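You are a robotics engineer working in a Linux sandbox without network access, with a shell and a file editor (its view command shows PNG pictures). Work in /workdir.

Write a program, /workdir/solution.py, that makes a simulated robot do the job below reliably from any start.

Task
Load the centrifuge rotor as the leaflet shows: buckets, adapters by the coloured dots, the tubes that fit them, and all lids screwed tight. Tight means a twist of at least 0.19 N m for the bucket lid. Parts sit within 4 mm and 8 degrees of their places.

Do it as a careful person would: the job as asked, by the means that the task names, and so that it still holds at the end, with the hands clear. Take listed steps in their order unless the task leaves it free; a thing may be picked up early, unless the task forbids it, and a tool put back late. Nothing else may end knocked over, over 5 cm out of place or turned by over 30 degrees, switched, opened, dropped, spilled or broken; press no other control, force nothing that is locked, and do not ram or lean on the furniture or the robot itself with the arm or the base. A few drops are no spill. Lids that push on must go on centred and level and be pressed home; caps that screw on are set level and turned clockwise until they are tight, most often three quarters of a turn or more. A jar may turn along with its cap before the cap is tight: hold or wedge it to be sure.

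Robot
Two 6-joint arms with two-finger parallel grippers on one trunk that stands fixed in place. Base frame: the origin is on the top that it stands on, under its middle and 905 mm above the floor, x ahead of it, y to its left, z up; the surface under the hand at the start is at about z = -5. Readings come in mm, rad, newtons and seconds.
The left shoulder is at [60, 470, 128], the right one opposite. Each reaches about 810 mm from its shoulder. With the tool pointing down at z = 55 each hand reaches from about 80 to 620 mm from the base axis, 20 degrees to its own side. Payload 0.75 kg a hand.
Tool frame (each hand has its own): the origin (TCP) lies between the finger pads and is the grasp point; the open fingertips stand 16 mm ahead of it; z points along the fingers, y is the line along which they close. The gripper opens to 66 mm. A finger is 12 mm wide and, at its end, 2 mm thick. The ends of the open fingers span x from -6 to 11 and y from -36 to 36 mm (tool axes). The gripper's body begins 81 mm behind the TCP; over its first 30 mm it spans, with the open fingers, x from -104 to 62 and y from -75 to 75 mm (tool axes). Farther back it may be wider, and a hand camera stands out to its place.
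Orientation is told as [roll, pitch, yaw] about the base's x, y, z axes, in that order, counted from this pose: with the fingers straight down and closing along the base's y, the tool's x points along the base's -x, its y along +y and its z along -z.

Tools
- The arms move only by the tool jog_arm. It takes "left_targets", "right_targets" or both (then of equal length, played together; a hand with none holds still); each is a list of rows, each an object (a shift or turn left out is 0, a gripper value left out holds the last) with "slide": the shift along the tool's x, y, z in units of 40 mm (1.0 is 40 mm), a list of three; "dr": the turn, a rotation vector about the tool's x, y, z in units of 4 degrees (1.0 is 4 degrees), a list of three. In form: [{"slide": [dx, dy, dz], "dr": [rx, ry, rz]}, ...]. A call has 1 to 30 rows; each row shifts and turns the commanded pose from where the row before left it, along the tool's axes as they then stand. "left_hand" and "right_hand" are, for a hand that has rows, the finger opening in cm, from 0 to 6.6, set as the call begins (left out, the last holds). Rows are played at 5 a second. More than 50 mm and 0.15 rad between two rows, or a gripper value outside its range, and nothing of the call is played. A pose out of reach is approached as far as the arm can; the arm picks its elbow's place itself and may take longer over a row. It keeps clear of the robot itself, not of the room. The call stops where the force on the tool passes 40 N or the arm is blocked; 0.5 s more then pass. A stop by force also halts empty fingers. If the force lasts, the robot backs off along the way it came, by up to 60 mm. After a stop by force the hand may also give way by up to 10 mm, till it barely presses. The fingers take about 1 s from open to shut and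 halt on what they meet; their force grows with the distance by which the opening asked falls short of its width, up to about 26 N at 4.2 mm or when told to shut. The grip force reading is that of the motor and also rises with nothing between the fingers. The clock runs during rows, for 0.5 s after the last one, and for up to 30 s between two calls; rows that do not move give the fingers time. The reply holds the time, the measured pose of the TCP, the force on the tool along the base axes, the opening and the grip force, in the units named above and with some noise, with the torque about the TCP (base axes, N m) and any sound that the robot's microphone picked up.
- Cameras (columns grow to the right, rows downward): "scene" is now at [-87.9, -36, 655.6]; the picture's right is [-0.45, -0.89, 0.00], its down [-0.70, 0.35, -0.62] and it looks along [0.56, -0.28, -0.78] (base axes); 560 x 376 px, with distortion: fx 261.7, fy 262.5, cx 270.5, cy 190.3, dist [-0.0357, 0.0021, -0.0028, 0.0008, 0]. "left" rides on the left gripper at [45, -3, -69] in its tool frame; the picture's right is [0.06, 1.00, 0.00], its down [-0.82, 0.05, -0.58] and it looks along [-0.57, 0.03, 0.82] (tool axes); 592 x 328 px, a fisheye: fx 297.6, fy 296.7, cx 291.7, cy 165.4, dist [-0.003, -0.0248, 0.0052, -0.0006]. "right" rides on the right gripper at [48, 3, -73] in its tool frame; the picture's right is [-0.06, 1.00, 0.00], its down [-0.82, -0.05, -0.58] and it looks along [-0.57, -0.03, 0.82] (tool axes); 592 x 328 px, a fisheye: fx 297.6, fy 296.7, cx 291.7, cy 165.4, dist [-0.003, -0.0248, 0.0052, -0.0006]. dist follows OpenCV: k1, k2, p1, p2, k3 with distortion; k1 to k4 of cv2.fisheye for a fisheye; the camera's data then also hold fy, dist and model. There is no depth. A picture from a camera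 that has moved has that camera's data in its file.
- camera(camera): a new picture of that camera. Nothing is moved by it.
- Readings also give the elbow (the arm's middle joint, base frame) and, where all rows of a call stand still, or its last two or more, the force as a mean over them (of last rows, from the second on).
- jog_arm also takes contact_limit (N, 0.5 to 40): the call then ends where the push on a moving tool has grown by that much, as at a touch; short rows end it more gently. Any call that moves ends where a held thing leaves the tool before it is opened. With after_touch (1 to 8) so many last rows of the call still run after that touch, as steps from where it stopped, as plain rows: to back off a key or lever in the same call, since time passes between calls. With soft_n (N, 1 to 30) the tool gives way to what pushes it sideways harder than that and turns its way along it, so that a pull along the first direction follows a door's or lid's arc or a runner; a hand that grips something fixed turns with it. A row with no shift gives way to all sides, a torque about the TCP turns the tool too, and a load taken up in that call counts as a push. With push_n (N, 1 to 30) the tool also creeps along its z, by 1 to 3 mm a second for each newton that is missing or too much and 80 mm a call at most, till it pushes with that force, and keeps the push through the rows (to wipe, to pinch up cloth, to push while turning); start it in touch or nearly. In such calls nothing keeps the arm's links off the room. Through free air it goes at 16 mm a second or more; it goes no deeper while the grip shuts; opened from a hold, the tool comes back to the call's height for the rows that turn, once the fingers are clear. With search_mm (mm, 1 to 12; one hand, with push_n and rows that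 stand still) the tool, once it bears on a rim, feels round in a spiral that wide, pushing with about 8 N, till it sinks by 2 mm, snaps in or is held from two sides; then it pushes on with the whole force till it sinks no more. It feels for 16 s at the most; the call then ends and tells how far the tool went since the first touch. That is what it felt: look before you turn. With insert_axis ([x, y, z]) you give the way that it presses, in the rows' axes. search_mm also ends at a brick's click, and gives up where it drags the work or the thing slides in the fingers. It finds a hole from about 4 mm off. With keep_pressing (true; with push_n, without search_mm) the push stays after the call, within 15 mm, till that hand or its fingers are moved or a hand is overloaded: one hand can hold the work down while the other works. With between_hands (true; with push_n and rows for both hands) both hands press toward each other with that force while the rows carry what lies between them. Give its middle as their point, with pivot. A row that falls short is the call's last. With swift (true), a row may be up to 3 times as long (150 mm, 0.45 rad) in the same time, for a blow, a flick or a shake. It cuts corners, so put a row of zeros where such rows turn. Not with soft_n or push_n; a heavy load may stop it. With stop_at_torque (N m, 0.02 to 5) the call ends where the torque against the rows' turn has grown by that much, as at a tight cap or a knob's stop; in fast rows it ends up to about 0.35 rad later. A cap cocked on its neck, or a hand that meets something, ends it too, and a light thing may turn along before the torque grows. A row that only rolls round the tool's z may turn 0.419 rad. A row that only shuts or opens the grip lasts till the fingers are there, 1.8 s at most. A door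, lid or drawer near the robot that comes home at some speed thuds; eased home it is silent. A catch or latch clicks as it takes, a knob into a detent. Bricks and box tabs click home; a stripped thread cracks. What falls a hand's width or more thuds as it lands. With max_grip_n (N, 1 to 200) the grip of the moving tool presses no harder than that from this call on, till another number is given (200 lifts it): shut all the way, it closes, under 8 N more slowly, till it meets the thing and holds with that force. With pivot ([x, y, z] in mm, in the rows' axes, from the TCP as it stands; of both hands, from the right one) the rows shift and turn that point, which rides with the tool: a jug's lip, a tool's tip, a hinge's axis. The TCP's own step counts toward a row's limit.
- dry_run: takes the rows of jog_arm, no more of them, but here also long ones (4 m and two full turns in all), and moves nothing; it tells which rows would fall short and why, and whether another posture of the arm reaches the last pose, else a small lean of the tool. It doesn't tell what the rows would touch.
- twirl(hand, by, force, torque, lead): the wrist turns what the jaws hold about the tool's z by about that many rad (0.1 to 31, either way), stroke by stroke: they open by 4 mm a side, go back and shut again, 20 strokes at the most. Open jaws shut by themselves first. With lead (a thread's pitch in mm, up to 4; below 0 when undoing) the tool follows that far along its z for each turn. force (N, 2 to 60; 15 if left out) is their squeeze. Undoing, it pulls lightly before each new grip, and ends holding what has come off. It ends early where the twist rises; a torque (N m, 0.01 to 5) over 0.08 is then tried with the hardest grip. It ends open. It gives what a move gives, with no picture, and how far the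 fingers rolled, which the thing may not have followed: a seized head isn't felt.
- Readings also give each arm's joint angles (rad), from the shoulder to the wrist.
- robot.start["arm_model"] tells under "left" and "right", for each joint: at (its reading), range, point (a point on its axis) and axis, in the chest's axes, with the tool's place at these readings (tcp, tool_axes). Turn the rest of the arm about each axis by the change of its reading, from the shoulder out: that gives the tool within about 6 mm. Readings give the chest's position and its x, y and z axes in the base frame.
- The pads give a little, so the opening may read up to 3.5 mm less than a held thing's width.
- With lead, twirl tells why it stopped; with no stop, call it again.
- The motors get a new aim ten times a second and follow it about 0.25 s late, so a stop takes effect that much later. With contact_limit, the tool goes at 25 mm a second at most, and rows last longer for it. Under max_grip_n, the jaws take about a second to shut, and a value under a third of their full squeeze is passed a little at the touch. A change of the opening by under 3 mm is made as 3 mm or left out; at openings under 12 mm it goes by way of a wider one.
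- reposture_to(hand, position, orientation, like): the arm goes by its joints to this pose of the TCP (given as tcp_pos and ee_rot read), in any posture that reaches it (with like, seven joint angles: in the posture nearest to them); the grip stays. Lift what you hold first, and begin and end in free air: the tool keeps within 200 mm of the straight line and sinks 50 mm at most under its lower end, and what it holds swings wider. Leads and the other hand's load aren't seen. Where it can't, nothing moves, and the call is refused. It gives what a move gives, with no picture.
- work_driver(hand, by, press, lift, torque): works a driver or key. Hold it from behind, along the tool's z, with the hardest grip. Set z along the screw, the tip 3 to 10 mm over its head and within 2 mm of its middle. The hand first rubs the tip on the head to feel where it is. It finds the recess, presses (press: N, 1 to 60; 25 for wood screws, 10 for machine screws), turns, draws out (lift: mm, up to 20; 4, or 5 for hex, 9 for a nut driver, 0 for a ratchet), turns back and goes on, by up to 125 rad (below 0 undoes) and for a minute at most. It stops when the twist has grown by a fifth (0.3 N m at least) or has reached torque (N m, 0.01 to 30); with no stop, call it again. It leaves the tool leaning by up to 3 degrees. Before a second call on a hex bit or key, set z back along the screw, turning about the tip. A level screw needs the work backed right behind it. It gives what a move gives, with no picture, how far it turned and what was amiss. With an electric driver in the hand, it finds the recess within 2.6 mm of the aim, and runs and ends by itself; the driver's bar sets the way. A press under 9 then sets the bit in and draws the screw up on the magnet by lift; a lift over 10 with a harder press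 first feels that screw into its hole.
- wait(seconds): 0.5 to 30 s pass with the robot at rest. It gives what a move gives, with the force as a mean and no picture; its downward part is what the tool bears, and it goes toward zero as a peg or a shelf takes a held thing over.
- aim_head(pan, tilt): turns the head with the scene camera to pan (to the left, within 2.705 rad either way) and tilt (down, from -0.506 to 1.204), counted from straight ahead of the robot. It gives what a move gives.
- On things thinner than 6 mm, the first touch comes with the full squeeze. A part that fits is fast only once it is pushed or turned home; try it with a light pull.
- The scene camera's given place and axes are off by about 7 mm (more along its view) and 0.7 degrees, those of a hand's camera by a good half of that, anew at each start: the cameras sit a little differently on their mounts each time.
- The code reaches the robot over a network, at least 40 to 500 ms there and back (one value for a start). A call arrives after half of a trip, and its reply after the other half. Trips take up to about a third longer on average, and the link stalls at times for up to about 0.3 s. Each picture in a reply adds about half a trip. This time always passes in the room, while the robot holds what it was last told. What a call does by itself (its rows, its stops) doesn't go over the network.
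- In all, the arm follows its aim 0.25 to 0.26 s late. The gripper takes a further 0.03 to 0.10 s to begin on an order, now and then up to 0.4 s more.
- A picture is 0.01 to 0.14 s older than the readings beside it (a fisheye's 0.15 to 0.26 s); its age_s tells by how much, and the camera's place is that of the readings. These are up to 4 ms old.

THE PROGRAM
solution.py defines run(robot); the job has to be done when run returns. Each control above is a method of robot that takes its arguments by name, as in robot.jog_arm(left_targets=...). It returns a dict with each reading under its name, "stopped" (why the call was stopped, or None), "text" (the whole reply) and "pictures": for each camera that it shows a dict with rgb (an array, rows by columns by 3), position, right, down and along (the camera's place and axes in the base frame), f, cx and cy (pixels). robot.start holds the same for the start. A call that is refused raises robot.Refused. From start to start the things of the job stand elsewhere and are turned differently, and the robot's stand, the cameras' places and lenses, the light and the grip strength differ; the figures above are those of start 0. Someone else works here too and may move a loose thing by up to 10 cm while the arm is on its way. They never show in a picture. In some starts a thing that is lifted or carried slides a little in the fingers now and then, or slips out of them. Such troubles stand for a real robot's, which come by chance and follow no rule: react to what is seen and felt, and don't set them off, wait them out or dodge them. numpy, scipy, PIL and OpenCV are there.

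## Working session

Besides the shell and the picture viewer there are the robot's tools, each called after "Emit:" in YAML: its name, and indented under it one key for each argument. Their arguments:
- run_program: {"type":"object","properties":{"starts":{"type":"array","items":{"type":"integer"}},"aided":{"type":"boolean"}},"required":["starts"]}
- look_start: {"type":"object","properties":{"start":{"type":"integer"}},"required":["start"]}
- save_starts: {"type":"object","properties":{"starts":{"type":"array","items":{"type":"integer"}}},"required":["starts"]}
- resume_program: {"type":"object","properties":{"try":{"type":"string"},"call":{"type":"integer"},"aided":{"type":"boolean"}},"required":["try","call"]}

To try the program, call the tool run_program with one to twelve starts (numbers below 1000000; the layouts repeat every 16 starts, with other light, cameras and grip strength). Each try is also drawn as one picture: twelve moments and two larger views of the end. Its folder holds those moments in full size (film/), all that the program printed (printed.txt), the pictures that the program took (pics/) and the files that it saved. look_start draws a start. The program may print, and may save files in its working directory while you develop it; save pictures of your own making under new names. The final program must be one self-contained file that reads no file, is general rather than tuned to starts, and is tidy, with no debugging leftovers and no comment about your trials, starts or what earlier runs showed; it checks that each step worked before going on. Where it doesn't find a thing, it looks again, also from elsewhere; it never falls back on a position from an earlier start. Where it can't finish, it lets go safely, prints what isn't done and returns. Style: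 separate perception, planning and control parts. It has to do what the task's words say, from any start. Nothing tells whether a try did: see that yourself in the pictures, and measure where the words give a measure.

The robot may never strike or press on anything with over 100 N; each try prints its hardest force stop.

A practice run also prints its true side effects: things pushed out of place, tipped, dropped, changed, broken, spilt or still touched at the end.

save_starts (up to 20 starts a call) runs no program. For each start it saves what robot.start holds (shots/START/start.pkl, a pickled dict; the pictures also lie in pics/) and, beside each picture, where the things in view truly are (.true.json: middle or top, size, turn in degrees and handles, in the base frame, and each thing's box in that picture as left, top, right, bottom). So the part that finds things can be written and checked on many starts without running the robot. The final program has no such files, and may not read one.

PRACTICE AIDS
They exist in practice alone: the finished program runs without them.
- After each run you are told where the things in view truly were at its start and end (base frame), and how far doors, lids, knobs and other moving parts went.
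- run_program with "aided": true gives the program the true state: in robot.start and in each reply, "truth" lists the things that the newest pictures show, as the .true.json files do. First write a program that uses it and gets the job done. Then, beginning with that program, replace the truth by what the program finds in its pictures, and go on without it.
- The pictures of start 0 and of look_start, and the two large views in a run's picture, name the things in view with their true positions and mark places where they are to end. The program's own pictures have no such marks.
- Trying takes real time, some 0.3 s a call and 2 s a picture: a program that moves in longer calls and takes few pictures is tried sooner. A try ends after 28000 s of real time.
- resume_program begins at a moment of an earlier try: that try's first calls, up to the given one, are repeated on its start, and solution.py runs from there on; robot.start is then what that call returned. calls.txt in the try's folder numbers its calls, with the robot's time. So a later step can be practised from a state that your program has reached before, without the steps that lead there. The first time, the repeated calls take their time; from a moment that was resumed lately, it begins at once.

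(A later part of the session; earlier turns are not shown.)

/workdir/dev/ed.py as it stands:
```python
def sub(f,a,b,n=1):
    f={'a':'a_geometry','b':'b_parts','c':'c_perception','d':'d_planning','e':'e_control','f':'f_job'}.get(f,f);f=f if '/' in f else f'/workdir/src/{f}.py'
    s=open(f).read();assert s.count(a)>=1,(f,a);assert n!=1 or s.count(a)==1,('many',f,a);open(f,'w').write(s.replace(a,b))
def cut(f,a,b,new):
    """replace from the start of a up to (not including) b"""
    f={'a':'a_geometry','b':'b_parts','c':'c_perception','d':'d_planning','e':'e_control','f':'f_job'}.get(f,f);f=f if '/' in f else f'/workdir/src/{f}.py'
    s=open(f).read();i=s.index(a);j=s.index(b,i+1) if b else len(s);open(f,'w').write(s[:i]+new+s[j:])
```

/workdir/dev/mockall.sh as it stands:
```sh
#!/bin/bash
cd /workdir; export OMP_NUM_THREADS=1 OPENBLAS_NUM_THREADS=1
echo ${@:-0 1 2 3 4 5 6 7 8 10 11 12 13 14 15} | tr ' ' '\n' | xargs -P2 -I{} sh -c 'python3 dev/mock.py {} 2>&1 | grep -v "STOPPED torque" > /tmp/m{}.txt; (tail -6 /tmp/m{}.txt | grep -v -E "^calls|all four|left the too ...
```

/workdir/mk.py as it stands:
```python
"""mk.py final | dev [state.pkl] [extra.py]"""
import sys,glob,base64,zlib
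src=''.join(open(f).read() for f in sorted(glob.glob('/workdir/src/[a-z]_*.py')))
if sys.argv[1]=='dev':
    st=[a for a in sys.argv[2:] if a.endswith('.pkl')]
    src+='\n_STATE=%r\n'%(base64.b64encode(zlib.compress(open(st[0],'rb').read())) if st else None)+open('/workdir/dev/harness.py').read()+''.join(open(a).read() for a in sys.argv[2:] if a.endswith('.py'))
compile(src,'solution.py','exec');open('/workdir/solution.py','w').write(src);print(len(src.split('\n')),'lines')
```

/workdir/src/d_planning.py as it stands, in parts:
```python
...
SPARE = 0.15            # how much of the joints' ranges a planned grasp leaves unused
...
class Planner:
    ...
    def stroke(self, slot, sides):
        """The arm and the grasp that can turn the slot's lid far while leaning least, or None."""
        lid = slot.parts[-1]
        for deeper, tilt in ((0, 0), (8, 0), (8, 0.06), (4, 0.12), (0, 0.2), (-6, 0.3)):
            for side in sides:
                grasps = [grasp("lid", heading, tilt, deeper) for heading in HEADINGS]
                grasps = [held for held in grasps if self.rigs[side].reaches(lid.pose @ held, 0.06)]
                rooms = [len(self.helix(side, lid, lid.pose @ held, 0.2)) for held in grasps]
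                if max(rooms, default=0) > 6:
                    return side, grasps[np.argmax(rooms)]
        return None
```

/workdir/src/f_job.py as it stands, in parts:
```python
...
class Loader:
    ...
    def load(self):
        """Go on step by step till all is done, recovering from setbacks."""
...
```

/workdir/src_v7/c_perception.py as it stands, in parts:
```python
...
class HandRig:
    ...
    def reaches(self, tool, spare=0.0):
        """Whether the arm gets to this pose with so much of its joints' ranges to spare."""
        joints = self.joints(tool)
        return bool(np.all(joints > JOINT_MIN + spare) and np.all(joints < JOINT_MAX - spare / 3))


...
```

```bash
cd /workdir && grep -n -B6 -A2 "> screw" runs/024_start117/trace.txt | grep -v "slot \|obs\|moved" | cut -c1-170 | head -60; python3 - <<'E'
import pickle,numpy as np,re
for run in ('024_start117','023_start69','019_start53','025_start85','024_start85'):
    log=pickle.load(open(f'/workdir/runs/{run}/log.pkl','rb'));J={e[0]:e for e in log if e[1]=='jog_arm'}
    L=open(f'/workdir/runs/{run}/trace.txt').read().split('\n');out=[]
    for i,l in enumerate(L):
        if '> screw' in l:
            c=int(l.split()[0]);e=J[c];h='left' if 'left_targets' in e[2] else 'right'
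            t=next(x for x in L[i:] if 'turned' in x)
            out.append('%d %s q3 %.3f ->%s'%(c,h[0],e[3][h+'_joint angles'][3],t.split()[2]))
    print(run,' | '.join(out))
E
```

```text
567- 399        go r 2 [374.5  -2.2 158.5] err [ 0.6 -1.1  1.9] [-0.  -0.2 -0.2] q6 -40 F [14.4 19.2  3. ] Tz -0.02 w 55.9 foot 104.8 est-true [-1.4  0.1 -0.6] tilt 0.2/1
570- 401        go r 3 [373.9  -1.8 145.9] err [-0.  -0.7 -1.3] [-0.   0.2 -0. ] q6 -41 F [1.3 2.3 4.1] Tz -0.03 w 55.9 foot 92.1 est-true [-2.3 -0.5 -0.3] tilt 0.2/1 yaw
571- 402      go r 2 [374.   -0.2 139.4] err [0.  0.9 0.7] [0.2 0.1 0.2] q6 -41 F [2.6 2.9 3.1] Tz 0.02 w 55.9 foot 85.6 est-true [-1.2  0.2 -0.8] tilt 0.2/1 yaw -66
572- 403      go r 1 [373.7  -0.3 139.4] err [-0.3  0.8  2.7] [ 0.2 -0.   0.1] q6 -41 F [13.3 16.9  3.4] Tz -0.01 w 55.9 foot 85.6 est-true [-1.4  0.1 -0.8] tilt 0.2/0 ya
573: 403      > screw
574- 404        go r 26 [373.2   0.6 138.6] err [-0.1  0.6  2.6] [-0.2  0.1  0.1] q6 79 F [-10.9 -22.9  -4.7] Tz 0.10 w 55.9 foot 84.8 est-true [-1.5  0.5 -0.6] tilt 0.4/
575- 405        go r 4 [372.2   1.  138.3] err [-1.1  0.9  2.4] [ 0.1 -0.1  0.4] q6 94 F [ -9.8 -20.3  -3.6] Tz 0.12 w 55.9 foot 84.4 est-true [-1.5  0.9  0. ] tilt 0.2/0
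--
596- 413      go r 4 [374.1   1.8 156. ] err [-0.4  0.1  0.9] [ 0.1 -0.5  0.1] q6 -163 F [15.5 24.4  7.1] Tz -0.00 w 66.0
597- 414      go r 6 [373.2   1.8 129.5] err [-0.8  0.3 -0.5] [ 0.2  0.1 -0.1] q6 -163 F [3.8 4.2 4.3] Tz 0.04 w 66.0
598: 415      > screw
599- 415        turned 129 False
600- 417      go r 6 [374.8   0.7 176.2] err [ 0.1 -1.7  8.7] [ 0.5 -0.4  0.1] q6 -163 F [11.9 18.9  3.8] Tz -0.05 w 66.0
--
619- 422      go r 6 [373.3  -3.8 150.6] err [-1.5 -2.  -4.4] [-0.9  0.8 -0.3] q6 -58 F [-12.7 -20.1  -7. ] Tz -0.00 w 66.0
620- 423      go r 5 [374.7   0.4 134. ] err [0.9 0.8 3.9] [ 0.2 -0.4 -0.1] q6 -59 F [16.4 24.1  5.1] Tz -0.01 w 66.0
621- 424      go r 1 [373.5   0.4 130.5] err [-0.3  0.8  0.3] [ 0.3 -0.2  0. ] q6 -59 F [ 7.9 10.  -0.1] Tz -0.07 w 66.0
622: 425      > screw
623- 426        go r 26 [373.6   0.4 129.6] err [-0.3  0.4  1.1] [-0.2 -0.2  0.3] q6 54 F [-12.1 -20.8  -0.4] Tz 0.09 w 55.8 foot 84.1 est-true [-2.7  0.5 -0.3] tilt 0.8/
624- 427        go r 13 [372.6   0.5 129.1] err [-1.2  1.   1.1] [-0.1 -0.2  0.1] q6 110 F [ -9.4 -18.5   0.4] Tz 0.08 w 55.8 foot 83.6 est-true [-1.5  0.9  0.2] tilt 1.0
--
645- 435      go r 3 [372.1  -1.3 154.6] err [-1.5 -2.4  0.9] [-0.5  0.3  0. ] q6 -160 F [2.8 4.  5.8] Tz 0.04 w 65.8
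646- 436      go r 6 [374.3   1.6 133.4] err [0.6 0.9 4.7] [ 0.8 -0.5  0. ] q6 -160 F [2.2 3.  4.5] Tz 0.01 w 65.8
647- 437      go r 1 [373.9   0.3 127.8] err [ 0.2 -0.4 -0.9] [-0.5  0.3 -0.1] q6 -160 F [-6.5 -9.8 -1.3] Tz 0.00 w 65.8
648: 438      > screw
649- 438        turned 297 False
650- 440      go r 6 [373.9   1.1 171.7] err [-0.2 -0.8  7.7] [ 0.5 -0.4  0.1] q6 -160 F [13.1 21.2  5. ] Tz -0.00 w 66.0
--
669- 445      go r 5 [373.1  -6.2 149.7] err [-1.3 -2.2 -4. ] [-0.7  0.6 -0.3] q6 -56 F [ -9.6 -13.   -2.5] Tz -0.04 w 66.0
670- 446      go r 5 [373.4  -1.5 131.3] err [-0.1  0.8  2.5] [ 0.3 -0.4  0.2] q6 -57 F [16.5 23.5  4.7] Tz -0.03 w 66.0
671: 447      > screw
672- 448        go r 26 [373.1  -0.3 130.5] err [0.1 1.9 1.1] [-0.2  0.1  0.3] q6 57 F [-13.5 -21.5  -0.4] Tz 0.08 w 55.9 foot 82.8 est-true [-1.8 -0.   0.4] tilt 0.9/0 y
673- 449        go r 11 [374.6   0.  130.3] err [1.8 2.4 1.3] [0.1 0.3 0.1] q6 103 F [ -8.8 -13.6  -0.7] Tz 0.11 w 55.9 foot 82.6 est-true [-1.2  1.2  0.2] tilt 0.7/0 yaw
--
694- 457      go r 4 [375.3  -0.5 151.4] err [-0.  -0.6 -1.1] [-0.1  0.2  0.3] q6 -167 F [-13.3 -19.4  -5.8] Tz -0.02 w 66.0
695- 458      go r 5 [374.5   0.2 129. ] err [-0.5  0.4  1.5] [ 0.1 -0.5 -0.1] q6 -166 F [-3.8 -5.5  1.2] Tz -0.05 w 66.0
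696: 459      > screw
697- 459        turned 456 False
698- 461      go r 6 [374.1   1.  174.1] err [-1.2 -0.9 10.5] [ 1.1 -0.5  0.1] q6 -166 F [16.  24.8  7.7] Tz -0.02 w 66.0
--
717- 466      go r 5 [376.7  -2.6 150.7] err [ 0.3 -0.3 -1.7] [-0.3  0.1 -0. ] q6 -77 F [-13.  -19.9  -6.7] Tz 0.02 w 66.0
718- 467      go r 5 [375.3  -0.4 127.9] err [0.2 0.9 0.4] [ 0.1 -0.1 -0. ] q6 -77 F [2.8 4.6 5.4] Tz 0.01 w 66.0
719: 468      > screw
720- 469        STOPPED row 23   the torque grew by the amount asked; the commande
721- 469        go r 26 [373.7  -0.5 126.1] err [-1.3  0.2  1.6] [-0.6  0.1 20.9] q6 14 F [-5.5 -8.9 -3.7] Tz -0.06 w 55.8 foot 81.9 est-true [-1.5 -0.6  0.5] tilt 0.4/0 
--
812- 531        go l 3 [274.6  -9.4 146.1] err [-0.8 -0.6 -0.4] [0.  0.  0.2] q6 -57 F [ 2.3 -4.4  4.8] Tz -0.03 w 55.1 foot 91.8 est-true [-0.9  1.1 -0.6] tilt 0.0/1 yaw
813- 532      go l 2 [276.   -9.  140.5] err [ 0.5 -0.2  2.5] [-0.2 -0.1 -0.2] q6 -56 F [  9.8 -23.3   4.7] Tz 0.02 w 55.1 foot 86.2 est-true [-1.5  0.4 -0.2] tilt 0.2/1 
814- 533      go l 1 [276.1  -9.  140.5] err [ 0.6 -0.2  4.6] [-0.4 -0.1  0.1] q6 -56 F [-0.2  1.  -2.8] Tz -0.03 w 55.1 foot 86.2 est-true [-1.4  1.3 -0.2] tilt 0.4/1 ya
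815- 534      go l 1 [276.2  -8.8 140.5] err [ 0.7 -0.   4.6] [-0.4 -0.1  0.1] q6 -56 F [ 2.4 -4.3 11.9] Tz 0.04 w 55.1 foot 86.2 est-true [-1.3  1.5 -0.2] tilt 0.4/1 yaw
816: 534      > screw
817- 535        go l 26 [275.7  -7.2 139.8] err [-0.8  0.6  2.7] [-0.1  0.2  0. ] q6 59 F [-10.6  20.3  -1.6] Tz 0.08 w 55.1 foot 85.5 est-true [-0.4  1.1  0.1] tilt 0.7/
818- 536        go l 26 [277.7  -6.8 138.8] err [0.4 1.7 2.7] [-0.  -0.3  0.5] q6 169 F [-4.8 13.5  1.3] Tz 0.02 w 55.1 foot 84.5 est-true [-0.7  1.4  0.1] tilt 0.6/1 yaw
--
840- 544      go l 5 [278.3  -9.4 168.2] err [0.4 1.2 5.2] [-0.4 -0.4  0.3] q6 -162 F [ 13.1 -27.2   7.1] Tz 0.01 w 66.0
841- 545      go l 7 [277.   -9.9 139.9] err [-0.3 -0.1  1.8] [-0.2 -0.   0.1] q6 -162 F [ 12.8 -26.5   5.9] Tz 0.04 w 66.0
842: 546      > screw
843- 547        go l 26 [275.3  -8.3 139.1] err [-1.6  1.5  1.4] [0.3 0.1 0.2] q6 -51 F [  9.  -22.1   5.2] Tz 0.04 w 55.8 foot 84.4 est-true [-2.   2.1  0.9] tilt 2.3/1 
844- 548        go l 26 [276.4  -8.8 138.9] err [-0.4  0.8  2.1] [0.1 0.4 0.5] q6 62 F [-2.  3.  5.] Tz 0.09 w 55.8 foot 84.2 est-true [-0.7  1.5  1.7] tilt 2.2/2 yaw -15
--
024_start117 403 r q3 0.946 ->129 | 415 r q3 0.314 ->129 | 425 r q3 0.602 ->297 | 438 r q3 0.396 ->297 | 447 r q3 0.668 ->456 | 459 r q3 0.394 ->456 | 468 r q3 0.520 ->551 | 534 l q3 0.939 ->223 | 546 l q3 0.792 ->536 | 577 r q3 1.508 ->249 | 590 r q3 1.468 ->540 | 643 r q3 1.180 ->258 | 656 r q3 1.164 ->539
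023_start69 448 r q3 0.983 ->125 | 461 r q3 0.342 ->125 | 470 r q3 0.592 ->301 | 484 l q3 0.422 ->361 | 498 r q3 0.511 ->546 | 542 l q3 0.951 ->223 | 554 l q3 0.820 ->541 | 589 r q3 1.508 ->249 | 602 r q3 1.475 ->533 | 650 r q3 1.278 ->241 | 663 r q3 1.161 ->543
019_start53 436 r q3 0.918 ->127 | 448 r q3 0.469 ->153 | 465 r q3 0.569 ->312 | 478 r q3 0.328 ->312 | 487 r q3 0.607 ->463 | 499 r q3 0.532 ->551 | 547 l q3 0.958 ->223 | 561 l q3 0.867 ->540 | 626 r q3 1.525 ->249 | 639 r q3 1.496 ->537 | 690 r q3 1.166 ->258 | 703 r q3 1.147 ->539
025_start85 439 r q3 0.365 ->301 | 448 r q3 0.560 ->490 | 460 r q3 0.593 ->540 | 506 l q3 0.969 ->223 | 518 l q3 0.866 ->539 | 549 r q3 1.480 ->245 | 562 r q3 1.491 ->537 | 617 r q3 1.150 ->258 | 630 r q3 1.129 ->537
024_start85 415 r q3 0.972 ->125 | 427 r q3 0.527 ->301 | 439 r q3 0.431 ->623 | 452 r q3 0.709 ->699 | 495 l q3 0.972 ->223 | 507 l q3 0.878 ->541 | 544 r q3 1.492 ->248 | 557 r q3 1.477 ->534 | 607 r q3 1.150 ->258 | 620 r q3 1.127 ->536
```

```bash
cd /workdir && cat > /tmp/e.py <<'E'
exec(open('/workdir/dev/ed.py').read())
sub('d','reaches(lid.pose @ held, 0.06)','reaches(lid.pose @ held, SPARE)')
E
python3 /tmp/e.py && python3 mk.py dev && rm -f /tmp/mm*.txt && timeout 560 dev/mockall.sh 2>&1 | grep -v "^[lr]:" ; rm -rf src_v8; cp -r src src_v8
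```

```text
2245 lines
start 0 robot s 904 cpu 19 in rotor 16 turns [9.27, 9.27, 9.27, 9.27]
start 1 robot s 993 cpu 24 in rotor 16 turns [9.27, 9.27, 9.27, 9.27]
start 3 robot s 867 cpu 14 in rotor 16 turns [9.27, 9.27, 9.27, 9.27]
start 2 robot s 1000 cpu 24 in rotor 16 turns [9.27, 9.27, 9.27, 9.27]
start 4 robot s 908 cpu 16 in rotor 16 turns [9.27, 9.27, 9.27, 9.27]
start 6 robot s 1028 cpu 14 in rotor 16 turns [9.27, 9.27, 9.27, 9.27]
start 5 robot s 1108 cpu 37 in rotor 16 turns [9.26, 9.27, 9.27, 9.25]
start 7 robot s 911 cpu 17 in rotor 16 turns [9.27, 9.27, 9.27, 9.27]
start 10 robot s 959 cpu 11 in rotor 16 turns [9.27, 9.27, 9.27, 9.27]
start 8 robot s 1063 cpu 23 in rotor 16 turns [9.27, 9.27, 9.27, 9.27]
start 11 robot s 908 cpu 16 in rotor 16 turns [9.27, 9.27, 9.27, 9.27]
start 12 robot s 903 cpu 17 in rotor 16 turns [9.27, 9.27, 9.27, 9.27]
start 13 robot s 866 cpu 14 in rotor 16 turns [9.27, 9.27, 9.27, 9.27]
start 14 robot s 950 cpu 20 in rotor 16 turns [9.27, 9.27, 9.27, 9.27]
start 15 robot s 943 cpu 20 in rotor 16 turns [9.27, 9.27, 9.27, 9.27]
```

Emit:
run_program:
  starts: [133,149,165,181,197,120,136,106,122,118,113,114]
  aided: false

```text
start 133: the program ran to its end; ended at 1289 s after 618 calls; force stops 0; side effects: none; picture: runs/026_start133/film.png
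truly, at the start (base frame, mm): rotor bucket middle [317.0, 118.0, 42.0], turned 4.0 degrees; tube adapter middle [282.0, -221.0, 48.0], turned -86.0 degrees; wide culture tube middle [262.0, -393.0, 64.0], turned -86.0 degrees; rotor bucket middle [309.0, 218.0, 42.0], turned 4.0 degrees; tube adapter middle [372.0, -214.0, 48.0], turned -86.0 degrees; slim culture tube middle [324.0, -388.0, 64.0], turned -86.0 degrees; rotor bucket middle [407.0, 125.0, 42.0], turned 4.0 degrees; tube adapter middle [378.0, -294.0, 48.0], turned -86.0 degrees; wide culture tube middle [448.0, -379.0, 64.0], turned -86.0 degrees; rotor bucket middle [399.0, 224.0, 42.0], turned 4.0 degrees; tube adapter middle [288.0, -301.0, 48.0], turned -86.0 degrees; slim culture tube middle [386.0, -383.0, 64.0], turned -86.0 degrees; bucket lid middle [227.0, 111.0, 34.0], turned -86.0 degrees; bucket lid middle [220.0, 206.0, 34.0], turned -86.0 degrees; bucket lid middle [258.0, 304.0, 34.0], turned -86.0 degrees; bucket lid middle [348.0, 311.0, 34.0], turned -86.0 degrees
truly, at the end (base frame, mm): rotor bucket middle [374.0, 1.0, 54.0], turned 48.0 degrees; tube adapter middle [383.0, -95.0, 64.0], turned -82.0 degrees; wide culture tube middle [382.0, -96.0, 82.0], turned -52.0 degrees; rotor bucket middle [383.0, -95.0, 54.0], turned -41.0 degrees; tube adapter middle [374.0, 0.0, 64.0], turned -85.0 degrees; slim culture tube middle [287.0, -104.0, 82.0], turned -37.0 degrees; rotor bucket middle [287.0, -104.0, 54.0], turned -131.0 degrees; tube adapter middle [278.0, -8.0, 64.0], turned -53.0 degrees; wide culture tube middle [278.0, -8.0, 82.0], turned -36.0 degrees; rotor bucket middle [278.0, -8.0, 54.0], turned -42.0 degrees; tube adapter middle [287.0, -104.0, 64.0],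 turned -53.0 degrees; slim culture tube middle [374.0, 1.0, 82.0], turned -54.0 degrees; bucket lid middle [374.0, 1.0, 115.0], turned 114.0 degrees; bucket lid middle [278.0, -8.0, 115.0], turned 149.0 degrees; bucket lid middle [383.0, -95.0, 115.0], turned -5.0 degrees; bucket lid middle [287.0, -104.0, 115.0], turned -91.0 degrees
The rotor is loaded and all four lids are tight.
calls 618 wall 1841

start 149: the program ran to its end; ended at 1299 s after 650 calls; force stops 0; side effects: none; picture: runs/026_start149/film.png
truly, at the start (base frame, mm): rotor bucket middle [317.0, 118.0, 37.0], turned 4.0 degrees; tube adapter middle [282.0, -221.0, 43.0], turned -86.0 degrees; wide culture tube middle [262.0, -393.0, 60.0], turned -86.0 degrees; rotor bucket middle [309.0, 218.0, 37.0], turned 4.0 degrees; tube adapter middle [372.0, -214.0, 43.0], turned -86.0 degrees; slim culture tube middle [324.0, -388.0, 60.0], turned -86.0 degrees; rotor bucket middle [407.0, 125.0, 37.0], turned 4.0 degrees; tube adapter middle [378.0, -294.0, 43.0], turned -86.0 degrees; wide culture tube middle [448.0, -379.0, 60.0], turned -86.0 degrees; rotor bucket middle [399.0, 224.0, 37.0], turned 4.0 degrees; tube adapter middle [288.0, -301.0, 43.0], turned -86.0 degrees; slim culture tube middle [386.0, -383.0, 60.0], turned -86.0 degrees; bucket lid middle [227.0, 111.0, 29.0], turned -86.0 degrees; bucket lid middle [220.0, 206.0, 29.0], turned -86.0 degrees; bucket lid middle [258.0, 304.0, 29.0], turned -86.0 degrees; bucket lid middle [348.0, 311.0, 29.0], turned -86.0 degrees
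truly, at the end (base frame, mm): rotor bucket middle [374.0, 2.0, 49.0], turned 49.0 degrees; tube adapter middle [383.0, -94.0, 59.0], turned -83.0 degrees; wide culture tube middle [383.0, -93.0, 78.0], turned -47.0 degrees; rotor bucket middle [285.0, -102.0, 49.0], turned -131.0 degrees; tube adapter middle [373.0, 2.0, 59.0], turned -82.0 degrees; slim culture tube middle [285.0, -102.0, 78.0], turned -36.0 degrees; rotor bucket middle [278.0, -8.0, 49.0], turned -41.0 degrees; tube adapter middle [278.0, -8.0, 59.0], turned -53.0 degrees; wide culture tube middle [277.0, -8.0, 78.0], turned -35.0 degrees; rotor bucket middle [383.0, -94.0, 49.0], turned -41.0 degrees; tube adapter middle [285.0, -102.0, 59.0], turned -50.0 degrees; slim culture tube middle [374.0, 3.0, 78.0], turned -54.0 degrees; bucket lid middle [374.0, 2.0, 110.0], turned 122.0 degrees; bucket lid middle [278.0, -8.0, 110.0], turned 44.0 degrees; bucket lid middle [383.0, -94.0, 110.0], turned 97.0 degrees; bucket lid middle [285.0, -102.0, 110.0], turned -1.0 degrees
The rotor is loaded and all four lids are tight.
calls 650 wall 1865

start 165: the program ran to its end; ended at 1268 s after 641 calls; force stops 0; side effects: none; picture: runs/026_start165/film.png
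truly, at the start (base frame, mm): rotor bucket middle [317.0, 118.0, 38.0], turned 4.0 degrees; tube adapter middle [282.0, -221.0, 44.0], turned -86.0 degrees; wide culture tube middle [262.0, -393.0, 61.0], turned -86.0 degrees; rotor bucket middle [309.0, 218.0, 38.0], turned 4.0 degrees; tube adapter middle [372.0, -214.0, 44.0], turned -86.0 degrees; slim culture tube middle [324.0, -388.0, 61.0], turned -86.0 degrees; rotor bucket middle [407.0, 125.0, 38.0], turned 4.0 degrees; tube adapter middle [378.0, -294.0, 44.0], turned -86.0 degrees; wide culture tube middle [448.0, -379.0, 61.0], turned -86.0 degrees; rotor bucket middle [399.0, 224.0, 38.0], turned 4.0 degrees; tube adapter middle [288.0, -301.0, 44.0], turned -86.0 degrees; slim culture tube middle [386.0, -383.0, 61.0], turned -86.0 degrees; bucket lid middle [227.0, 111.0, 30.0], turned -86.0 degrees; bucket lid middle [220.0, 206.0, 30.0], turned -86.0 degrees; bucket lid middle [258.0, 304.0, 30.0], turned -86.0 degrees; bucket lid middle [348.0, 311.0, 30.0], turned -86.0 degrees
truly, at the end (base frame, mm): rotor bucket middle [374.0, 0.0, 50.0], turned 48.0 degrees; tube adapter middle [382.0, -96.0, 60.0], turned -83.0 degrees; wide culture tube middle [381.0, -96.0, 79.0], turned -52.0 degrees; rotor bucket middle [382.0, -95.0, 50.0], turned -42.0 degrees; tube adapter middle [374.0, 1.0, 60.0], turned -84.0 degrees; slim culture tube middle [287.0, -104.0, 79.0], turned -47.0 degrees; rotor bucket middle [279.0, -7.0, 50.0], turned -42.0 degrees; tube adapter middle [279.0, -8.0, 60.0], turned -52.0 degrees; wide culture tube middle [279.0, -8.0, 79.0], turned -36.0 degrees; rotor bucket middle [286.0, -103.0, 50.0], turned -132.0 degrees; tube adapter middle [286.0, -104.0, 60.0],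 turned -52.0 degrees; slim culture tube middle [375.0, 0.0, 79.0], turned -54.0 degrees; bucket lid middle [374.0, 0.0, 111.0], turned 118.0 degrees; bucket lid middle [286.0, -103.0, 111.0], turned 126.0 degrees; bucket lid middle [382.0, -95.0, 111.0], turned -169.0 degrees; bucket lid middle [279.0, -7.0, 111.0], turned 13.0 degrees
The rotor is loaded and all four lids are tight.
calls 641 wall 1793

start 181: the program ran to its end; ended at 1243 s after 621 calls; force stops 0; side effects: none; picture: runs/026_start181/film.png
truly, at the start (base frame, mm): rotor bucket middle [317.0, 118.0, 34.0], turned 4.0 degrees; tube adapter middle [282.0, -221.0, 40.0], turned -86.0 degrees; wide culture tube middle [262.0, -393.0, 57.0], turned -86.0 degrees; rotor bucket middle [309.0, 218.0, 34.0], turned 4.0 degrees; tube adapter middle [372.0, -214.0, 40.0], turned -86.0 degrees; slim culture tube middle [324.0, -388.0, 57.0], turned -86.0 degrees; rotor bucket middle [407.0, 125.0, 34.0], turned 4.0 degrees; tube adapter middle [378.0, -294.0, 40.0], turned -86.0 degrees; wide culture tube middle [448.0, -379.0, 57.0], turned -86.0 degrees; rotor bucket middle [399.0, 224.0, 34.0], turned 4.0 degrees; tube adapter middle [288.0, -301.0, 40.0], turned -86.0 degrees; slim culture tube middle [386.0, -383.0, 57.0], turned -86.0 degrees; bucket lid middle [227.0, 111.0, 26.0], turned -86.0 degrees; bucket lid middle [220.0, 206.0, 26.0], turned -86.0 degrees; bucket lid middle [258.0, 304.0, 26.0], turned -86.0 degrees; bucket lid middle [348.0, 311.0, 26.0], turned -86.0 degrees
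truly, at the end (base frame, mm): rotor bucket middle [375.0, 0.0, 46.0], turned 49.0 degrees; tube adapter middle [382.0, -95.0, 56.0], turned -85.0 degrees; wide culture tube middle [382.0, -96.0, 75.0], turned -98.0 degrees; rotor bucket middle [286.0, -102.0, 46.0], turned 49.0 degrees; tube adapter middle [374.0, 1.0, 56.0], turned -82.0 degrees; slim culture tube middle [286.0, -101.0, 75.0], turned -33.0 degrees; rotor bucket middle [278.0, -8.0, 46.0], turned -42.0 degrees; tube adapter middle [279.0, -8.0, 56.0], turned -53.0 degrees; wide culture tube middle [278.0, -8.0, 75.0], turned -37.0 degrees; rotor bucket middle [383.0, -95.0, 46.0], turned -42.0 degrees; tube adapter middle [286.0, -102.0, 56.0], turned -51.0 degrees; slim culture tube middle [374.0, 1.0, 75.0], turned -49.0 degrees; bucket lid middle [375.0, 0.0, 107.0], turned 121.0 degrees; bucket lid middle [286.0, -102.0, 107.0], turned 30.0 degrees; bucket lid middle [383.0, -95.0, 107.0], turned 90.0 degrees; bucket lid middle [278.0, -8.0, 107.0], turned 26.0 degrees
The rotor is loaded and all four lids are tight.
calls 621 wall 1778

start 197: the program ran to its end; ended at 1225 s after 595 calls; force stops 0; side effects: none; picture: runs/026_start197/film.png
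truly, at the start (base frame, mm): rotor bucket middle [317.0, 118.0, 33.0], turned 4.0 degrees; tube adapter middle [282.0, -221.0, 39.0], turned -86.0 degrees; wide culture tube middle [262.0, -393.0, 56.0], turned -86.0 degrees; rotor bucket middle [309.0, 217.0, 33.0], turned 4.0 degrees; tube adapter middle [372.0, -214.0, 39.0], turned -86.0 degrees; slim culture tube middle [324.0, -388.0, 56.0], turned -86.0 degrees; rotor bucket middle [407.0, 125.0, 33.0], turned 4.0 degrees; tube adapter middle [378.0, -294.0, 39.0], turned -86.0 degrees; wide culture tube middle [448.0, -379.0, 56.0], turned -86.0 degrees; rotor bucket middle [399.0, 224.0, 33.0], turned 4.0 degrees; tube adapter middle [288.0, -301.0, 39.0], turned -86.0 degrees; slim culture tube middle [386.0, -383.0, 56.0], turned -86.0 degrees; bucket lid middle [227.0, 111.0, 25.0], turned -86.0 degrees; bucket lid middle [220.0, 206.0, 25.0], turned -86.0 degrees; bucket lid middle [258.0, 304.0, 25.0], turned -86.0 degrees; bucket lid middle [348.0, 311.0, 25.0], turned -86.0 degrees
truly, at the end (base frame, mm): rotor bucket middle [374.0, 1.0, 45.0], turned 48.0 degrees; tube adapter middle [383.0, -94.0, 55.0], turned -84.0 degrees; wide culture tube middle [383.0, -94.0, 74.0], turned -143.0 degrees; rotor bucket middle [383.0, -95.0, 45.0], turned -42.0 degrees; tube adapter middle [374.0, 1.0, 55.0], turned -82.0 degrees; slim culture tube middle [286.0, -102.0, 74.0], turned -38.0 degrees; rotor bucket middle [279.0, -7.0, 45.0], turned -41.0 degrees; tube adapter middle [278.0, -8.0, 55.0], turned -52.0 degrees; wide culture tube middle [278.0, -7.0, 74.0], turned -35.0 degrees; rotor bucket middle [286.0, -102.0, 45.0], turned -132.0 degrees; tube adapter middle [286.0, -103.0, 55.0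], turned -66.0 degrees; slim culture tube middle [373.0, 1.0, 74.0], turned -48.0 degrees; bucket lid middle [374.0, 1.0, 106.0], turned 120.0 degrees; bucket lid middle [383.0, -95.0, 106.0], turned 14.0 degrees; bucket lid middle [279.0, -7.0, 106.0], turned 139.0 degrees; bucket lid middle [286.0, -102.0, 106.0], turned -15.0 degrees
The rotor is loaded and all four lids are tight.
calls 595 wall 1701

start 120: the program ran to its end; ended at 1531 s after 731 calls; force stops 0; side effects: none; picture: runs/026_start120/film.png
truly, at the start (base frame, mm): rotor bucket middle [312.0, 104.0, 39.0], turned 2.0 degrees; tube adapter middle [267.0, -234.0, 45.0], turned -88.0 degrees; wide culture tube middle [241.0, -405.0, 61.0], turned -88.0 degrees; rotor bucket middle [308.0, 203.0, 39.0], turned 2.0 degrees; tube adapter middle [357.0, -230.0, 45.0], turned -88.0 degrees; slim culture tube middle [303.0, -402.0, 61.0], turned -88.0 degrees; rotor bucket middle [402.0, 107.0, 39.0], turned 2.0 degrees; tube adapter middle [360.0, -310.0, 45.0], turned -88.0 degrees; wide culture tube middle [427.0, -397.0, 61.0], turned -88.0 degrees; rotor bucket middle [398.0, 207.0, 39.0], turned 2.0 degrees; tube adapter middle [270.0, -314.0, 45.0], turned -88.0 degrees; slim culture tube middle [365.0, -400.0, 61.0], turned -88.0 degrees; bucket lid middle [222.0, 100.0, 31.0], turned -88.0 degrees; bucket lid middle [218.0, 195.0, 31.0], turned -88.0 degrees; bucket lid middle [259.0, 291.0, 31.0], turned -88.0 degrees; bucket lid middle [349.0, 295.0, 31.0], turned -88.0 degrees
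truly, at the end (base frame, mm): rotor bucket middle [371.0, -111.0, 51.0], turned -43.0 degrees; tube adapter middle [371.0, -110.0, 61.0], turned -86.0 degrees; wide culture tube middle [280.0, -22.0, 83.0], turned -52.0 degrees; rotor bucket middle [366.0, -15.0, 51.0], turned 46.0 degrees; tube adapter middle [274.0, -116.0, 61.0], turned -70.0 degrees; slim culture tube middle [366.0, -15.0, 79.0], turned -42.0 degrees; rotor bucket middle [268.0, -17.0, 57.0], turned -48.0 degrees; tube adapter middle [273.0, -18.0, 66.0], turned -60.0 degrees; wide culture tube middle [372.0, -110.0, 79.0], turned -84.0 degrees; rotor bucket middle [274.0, -115.0, 51.0], turned 47.0 degrees; tube adapter middle [366.0, -14.0, 61.0], turned -56.0 degrees; slim culture tube middle [273.0, -117.0, 79.0], turned -42.0 degrees; bucket lid middle [366.0, -15.0, 112.0], turned 130.0 degrees; bucket lid middle [371.0, -111.0, 112.0], turned 112.0 degrees; bucket lid middle [290.0, -26.0, 113.0], turned 104.0 degrees; bucket lid middle [274.0, -115.0, 112.0], turned 12.0 degrees
499 the right arm stopped: stopped in row 6 (right hand): the he
687 the fingers do not get round the lid
693 the fingers do not get round the lid
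699 the fingers do not get round the lid
705 the fingers do not get round the lid
711 the fingers do not get round the lid
717 the fingers do not get round the lid
723 the fingers do not get round the lid
729 the fingers do not get round the lid
Not done, because the fingers do not get round the lid: the lid of place 3 is not tight
calls 731 wall 2123

start 136: the program ran to its end; ended at 1342 s after 668 calls; force stops 0; side effects: none; picture: runs/026_start136/film.png
truly, at the start (base frame, mm): rotor bucket middle [312.0, 104.0, 42.0], turned 2.0 degrees; tube adapter middle [267.0, -234.0, 48.0], turned -88.0 degrees; wide culture tube middle [241.0, -405.0, 64.0], turned -88.0 degrees; rotor bucket middle [308.0, 203.0, 42.0], turned 2.0 degrees; tube adapter middle [357.0, -230.0, 48.0], turned -88.0 degrees; slim culture tube middle [303.0, -402.0, 64.0], turned -88.0 degrees; rotor bucket middle [402.0, 107.0, 42.0], turned 2.0 degrees; tube adapter middle [360.0, -310.0, 48.0], turned -88.0 degrees; wide culture tube middle [427.0, -397.0, 64.0], turned -88.0 degrees; rotor bucket middle [398.0, 207.0, 42.0], turned 2.0 degrees; tube adapter middle [270.0, -314.0, 48.0], turned -88.0 degrees; slim culture tube middle [365.0, -400.0, 64.0], turned -88.0 degrees; bucket lid middle [222.0, 100.0, 34.0], turned -88.0 degrees; bucket lid middle [218.0, 195.0, 34.0], turned -88.0 degrees; bucket lid middle [259.0, 291.0, 34.0], turned -88.0 degrees; bucket lid middle [349.0, 295.0, 34.0], turned -88.0 degrees
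truly, at the end (base frame, mm): rotor bucket middle [274.0, -116.0, 54.0], turned 47.0 degrees; tube adapter middle [371.0, -110.0, 64.0], turned -88.0 degrees; wide culture tube middle [280.0, -22.0, 85.0], turned -44.0 degrees; rotor bucket middle [372.0, -111.0, 54.0], turned -43.0 degrees; tube adapter middle [366.0, -15.0, 64.0], turned -73.0 degrees; slim culture tube middle [367.0, -15.0, 82.0], turned -40.0 degrees; rotor bucket middle [268.0, -17.0, 60.0], turned 133.0 degrees; tube adapter middle [273.0, -19.0, 68.0], turned -59.0 degrees; wide culture tube middle [371.0, -110.0, 82.0], turned -84.0 degrees; rotor bucket middle [366.0, -15.0, 54.0], turned -134.0 degrees; tube adapter middle [274.0, -116.0, 64.0], turned -59.0 degrees; slim culture tube middle [274.0, -116.0, 82.0], turned -46.0 degrees; bucket lid middle [366.0, -15.0, 115.0], turned 131.0 degrees; bucket lid middle [372.0, -111.0, 115.0], turned 111.0 degrees; bucket lid middle [291.0, -27.0, 115.0], turned 91.0 degrees; bucket lid middle [274.0, -116.0, 115.0], turned 86.0 degrees
624 the fingers do not get round the lid
630 the fingers do not get round the lid
636 the fingers do not get round the lid
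642 the fingers do not get round the lid
648 the fingers do not get round the lid
654 the fingers do not get round the lid
660 the fingers do not get round the lid
666 the fingers do not get round the lid
Not done, because the fingers do not get round the lid: the lid of place 3 is not tight
calls 668 wall 1917

start 106: the program ran to its end; ended at 1159 s after 533 calls; force stops 0; side effects: none; picture: runs/026_start106/film.png
truly, at the start (base frame, mm): rotor bucket middle [295.0, 200.0, 42.0], turned -9.0 degrees; tube adapter middle [183.0, -122.0, 48.0], turned -99.0 degrees; wide culture tube middle [124.0, -284.0, 64.0], turned -99.0 degrees; rotor bucket middle [311.0, 298.0, 42.0], turned -9.0 degrees; tube adapter middle [272.0, -136.0, 48.0], turned -99.0 degrees; slim culture tube middle [185.0, -294.0, 64.0], turned -99.0 degrees; rotor bucket middle [384.0, 185.0, 42.0], turned -9.0 degrees; tube adapter middle [260.0, -215.0, 48.0], turned -99.0 degrees; wide culture tube middle [308.0, -314.0, 64.0], turned -99.0 degrees; rotor bucket middle [400.0, 284.0, 42.0], turned -9.0 degrees; tube adapter middle [171.0, -201.0, 48.0], turned -99.0 degrees; slim culture tube middle [246.0, -304.0, 64.0], turned -99.0 degrees; bucket lid middle [207.0, 214.0, 34.0], turned -99.0 degrees; bucket lid middle [221.0, 308.0, 34.0], turned -99.0 degrees; bucket lid middle [281.0, 394.0, 34.0], turned -99.0 degrees; bucket lid middle [370.0, 380.0, 34.0], turned -99.0 degrees
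truly, at the end (base frame, mm): rotor bucket middle [310.0, -24.0, 54.0], turned -55.0 degrees; tube adapter middle [229.0, 85.0, 64.0], turned -96.0 degrees; wide culture tube middle [229.0, 86.0, 82.0], turned -98.0 degrees; rotor bucket middle [215.0, -10.0, 54.0], turned 35.0 degrees; tube adapter middle [325.0, 70.0, 64.0], turned -159.0 degrees; slim culture tube middle [215.0, -10.0, 82.0], turned -100.0 degrees; rotor bucket middle [229.0, 86.0, 54.0], turned -55.0 degrees; tube adapter middle [309.0, -24.0, 64.0], turned -100.0 degrees; wide culture tube middle [309.0, -25.0, 82.0], turned -64.0 degrees; rotor bucket middle [325.0, 70.0, 54.0], turned 35.0 degrees; tube adapter middle [215.0, -10.0, 64.0], turned -110.0 degrees; slim culture tube middle [325.0, 70.0, 82.0], turned -77.0 degrees; bucket lid middle [229.0, 86.0, 115.0], turned 152.0 degrees; bucket lid middle [310.0, -24.0, 115.0], turned 85.0 degrees; bucket lid middle [325.0, 70.0, 115.0], turned 138.0 degrees; bucket lid middle [215.0, -10.0, 115.0], turned 109.0 degrees
The rotor is loaded and all four lids are tight.
calls 533 wall 1666

start 122: the program ran to its end; ended at 1127 s after 579 calls; force stops 0; side effects: none; picture: runs/026_start122/film.png
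truly, at the start (base frame, mm): rotor bucket middle [295.0, 200.0, 34.0], turned -9.0 degrees; tube adapter middle [183.0, -122.0, 40.0], turned -99.0 degrees; wide culture tube middle [124.0, -284.0, 56.0], turned -99.0 degrees; rotor bucket middle [311.0, 298.0, 34.0], turned -9.0 degrees; tube adapter middle [272.0, -136.0, 40.0], turned -99.0 degrees; slim culture tube middle [185.0, -294.0, 56.0], turned -99.0 degrees; rotor bucket middle [384.0, 185.0, 34.0], turned -9.0 degrees; tube adapter middle [260.0, -215.0, 40.0], turned -99.0 degrees; wide culture tube middle [308.0, -314.0, 56.0], turned -99.0 degrees; rotor bucket middle [400.0, 284.0, 34.0], turned -9.0 degrees; tube adapter middle [171.0, -201.0, 40.0], turned -99.0 degrees; slim culture tube middle [246.0, -304.0, 56.0], turned -99.0 degrees; bucket lid middle [207.0, 214.0, 26.0], turned -99.0 degrees; bucket lid middle [221.0, 308.0, 26.0], turned -99.0 degrees; bucket lid middle [281.0, 394.0, 26.0], turned -99.0 degrees; bucket lid middle [370.0, 380.0, 26.0], turned -99.0 degrees
truly, at the end (base frame, mm): rotor bucket middle [310.0, -25.0, 46.0], turned -55.0 degrees; tube adapter middle [229.0, 85.0, 56.0], turned -108.0 degrees; wide culture tube middle [229.0, 86.0, 74.0], turned -106.0 degrees; rotor bucket middle [325.0, 69.0, 46.0], turned 35.0 degrees; tube adapter middle [325.0, 70.0, 56.0], turned -79.0 degrees; slim culture tube middle [215.0, -10.0, 74.0], turned -96.0 degrees; rotor bucket middle [215.0, -10.0, 46.0], turned 35.0 degrees; tube adapter middle [310.0, -25.0, 56.0], turned -93.0 degrees; wide culture tube middle [311.0, -25.0, 74.0], turned -69.0 degrees; rotor bucket middle [229.0, 85.0, 46.0], turned -54.0 degrees; tube adapter middle [215.0, -10.0, 56.0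], turned -96.0 degrees; slim culture tube middle [325.0, 71.0, 74.0], turned -76.0 degrees; bucket lid middle [229.0, 85.0, 107.0], turned 145.0 degrees; bucket lid middle [215.0, -10.0, 107.0], turned 146.0 degrees; bucket lid middle [325.0, 69.0, 107.0], turned 137.0 degrees; bucket lid middle [310.0, -25.0, 107.0], turned 71.0 degrees
The rotor is loaded and all four lids are tight.
calls 579 wall 1654

start 118: the program ran to its end; ended at 1267 s after 644 calls; force stops 0; side effects: none; picture: runs/026_start118/film.png
truly, at the start (base frame, mm): rotor bucket middle [329.0, 213.0, 34.0], turned -8.0 degrees; tube adapter middle [224.0, -111.0, 40.0], turned -98.0 degrees; wide culture tube middle [169.0, -275.0, 57.0], turned -98.0 degrees; rotor bucket middle [342.0, 312.0, 34.0], turned -8.0 degrees; tube adapter middle [314.0, -123.0, 40.0], turned -98.0 degrees; slim culture tube middle [230.0, -283.0, 57.0], turned -98.0 degrees; rotor bucket middle [418.0, 201.0, 34.0], turned -8.0 degrees; tube adapter middle [303.0, -202.0, 40.0], turned -98.0 degrees; wide culture tube middle [353.0, -300.0, 57.0], turned -98.0 degrees; rotor bucket middle [431.0, 300.0, 34.0], turned -8.0 degrees; tube adapter middle [214.0, -190.0, 40.0], turned -98.0 degrees; slim culture tube middle [292.0, -292.0, 57.0], turned -98.0 degrees; bucket lid middle [240.0, 225.0, 26.0], turned -98.0 degrees; bucket lid middle [252.0, 319.0, 26.0], turned -98.0 degrees; bucket lid middle [310.0, 407.0, 26.0], turned -98.0 degrees; bucket lid middle [399.0, 395.0, 26.0], turned -98.0 degrees
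truly, at the end (base frame, mm): rotor bucket middle [349.0, -10.0, 46.0], turned -54.0 degrees; tube adapter middle [266.0, 98.0, 56.0], turned -91.0 degrees; wide culture tube middle [349.0, -12.0, 75.0], turned -102.0 degrees; rotor bucket middle [254.0, 1.0, 46.0], turned 37.0 degrees; tube adapter middle [253.0, 1.0, 56.0], turned -92.0 degrees; slim culture tube middle [254.0, 1.0, 75.0], turned -77.0 degrees; rotor bucket middle [266.0, 98.0, 46.0], turned 126.0 degrees; tube adapter middle [349.0, -11.0, 56.0], turned -93.0 degrees; wide culture tube middle [268.0, 98.0, 75.0], turned -61.0 degrees; rotor bucket middle [362.0, 83.0, 46.0], turned 36.0 degrees; tube adapter middle [361.0, 84.0, 56.0], turned -72.0 degrees; slim culture tube middle [360.0, 84.0, 75.0], turned -66.0 degrees; bucket lid middle [266.0, 98.0, 107.0], turned 153.0 degrees; bucket lid middle [362.0, 83.0, 107.0], turned 168.0 degrees; bucket lid middle [349.0, -10.0, 107.0], turned 53.0 degrees; bucket lid middle [254.0, 1.0, 107.0], turned 125.0 degrees
258 heard: thud
258 the left arm stopped: stopped in row 8 (left hand): the held
The rotor is loaded and all four lids are tight.
calls 644 wall 1851

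start 113: the program ran to its end; ended at 1282 s after 609 calls; force stops 0; side effects: none; picture: runs/026_start113/film.png
truly, at the start (base frame, mm): rotor bucket middle [293.0, -26.0, 40.0], turned 8.0 degrees; tube adapter middle [282.0, -367.0, 46.0], turned -82.0 degrees; wide culture tube middle [273.0, -539.0, 62.0], turned -82.0 degrees; rotor bucket middle [279.0, 73.0, 40.0], turned 8.0 degrees; tube adapter middle [371.0, -354.0, 46.0], turned -82.0 degrees; slim culture tube middle [335.0, -531.0, 62.0], turned -82.0 degrees; rotor bucket middle [382.0, -14.0, 40.0], turned 8.0 degrees; tube adapter middle [382.0, -433.0, 46.0], turned -82.0 degrees; wide culture tube middle [458.0, -513.0, 62.0], turned -82.0 degrees; rotor bucket middle [368.0, 85.0, 40.0], turned 8.0 degrees; tube adapter middle [293.0, -446.0, 46.0], turned -82.0 degrees; slim culture tube middle [396.0, -522.0, 62.0], turned -82.0 degrees; bucket lid middle [204.0, -39.0, 32.0], turned -82.0 degrees; bucket lid middle [191.0, 55.0, 32.0], turned -82.0 degrees; bucket lid middle [222.0, 155.0, 32.0], turned -82.0 degrees; bucket lid middle [311.0, 168.0, 32.0], turned -82.0 degrees
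truly, at the end (base frame, mm): rotor bucket middle [278.0, -248.0, 52.0], turned 52.0 degrees; tube adapter middle [265.0, -153.0, 62.0], turned -57.0 degrees; wide culture tube middle [265.0, -153.0, 80.0], turned -17.0 degrees; rotor bucket middle [265.0, -152.0, 52.0], turned -38.0 degrees; tube adapter middle [359.0, -140.0, 62.0], turned -48.0 degrees; slim culture tube middle [278.0, -248.0, 80.0], turned -17.0 degrees; rotor bucket middle [360.0, -140.0, 52.0], turned 52.0 degrees; tube adapter middle [373.0, -234.0, 62.0], turned -40.0 degrees; wide culture tube middle [373.0, -234.0, 80.0], turned -1.0 degrees; rotor bucket middle [373.0, -234.0, 52.0], turned -38.0 degrees; tube adapter middle [278.0, -248.0, 62.0], turned -29.0 degrees; slim culture tube middle [359.0, -140.0, 80.0], turned -15.0 degrees; bucket lid middle [360.0, -140.0, 113.0], turned 153.0 degrees; bucket lid middle [373.0, -234.0, 113.0], turned 146.0 degrees; bucket lid middle [278.0, -248.0, 113.0], turned 140.0 degrees; bucket lid middle [265.0, -152.0, 113.0], turned 141.0 degrees
The rotor is loaded and all four lids are tight.
calls 609 wall 1821

start 114: the program ran to its end; ended at 1265 s after 626 calls; force stops 0; side effects: none; picture: runs/026_start114/film.png
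truly, at the start (base frame, mm): rotor bucket middle [330.0, -72.0, 40.0], turned 7.0 degrees; tube adapter middle [312.0, -412.0, 46.0], turned -83.0 degrees; wide culture tube middle [301.0, -585.0, 62.0], turned -83.0 degrees; rotor bucket middle [318.0, 27.0, 40.0], turned 7.0 degrees; tube adapter middle [402.0, -401.0, 46.0], turned -83.0 degrees; slim culture tube middle [362.0, -577.0, 62.0], turned -83.0 degrees; rotor bucket middle [420.0, -61.0, 40.0], turned 7.0 degrees; tube adapter middle [412.0, -480.0, 46.0], turned -83.0 degrees; wide culture tube middle [485.0, -562.0, 62.0], turned -83.0 degrees; rotor bucket middle [407.0, 38.0, 40.0], turned 7.0 degrees; tube adapter middle [322.0, -491.0, 46.0], turned -83.0 degrees; slim culture tube middle [424.0, -569.0, 62.0], turned -83.0 degrees; bucket lid middle [241.0, -83.0, 32.0], turned -83.0 degrees; bucket lid middle [229.0, 11.0, 32.0], turned -83.0 degrees; bucket lid middle [262.0, 111.0, 32.0], turned -83.0 degrees; bucket lid middle [351.0, 122.0, 32.0], turned -83.0 degrees
truly, at the end (base frame, mm): rotor bucket middle [311.0, -294.0, 52.0], turned 51.0 degrees; tube adapter middle [299.0, -197.0, 62.0], turned -46.0 degrees; wide culture tube middle [407.0, -281.0, 80.0], turned -32.0 degrees; rotor bucket middle [299.0, -197.0, 52.0], turned 141.0 degrees; tube adapter middle [311.0, -294.0, 62.0], turned -63.0 degrees; slim culture tube middle [395.0, -187.0, 80.0], turned -32.0 degrees; rotor bucket middle [395.0, -187.0, 52.0], turned 51.0 degrees; tube adapter middle [406.0, -280.0, 62.0], turned -62.0 degrees; wide culture tube middle [299.0, -198.0, 80.0], turned 16.0 degrees; rotor bucket middle [407.0, -281.0, 52.0], turned -39.0 degrees; tube adapter middle [395.0, -187.0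, 62.0], turned -46.0 degrees; slim culture tube middle [310.0, -293.0, 80.0], turned -33.0 degrees; bucket lid middle [299.0, -197.0, 113.0], turned 170.0 degrees; bucket lid middle [311.0, -294.0, 113.0], turned 149.0 degrees; bucket lid middle [395.0, -187.0, 113.0], turned 136.0 degrees; bucket lid middle [407.0, -281.0, 113.0], turned 108.0 degrees
The rotor is loaded and all four lids are tight.
calls 626 wall 1803
```

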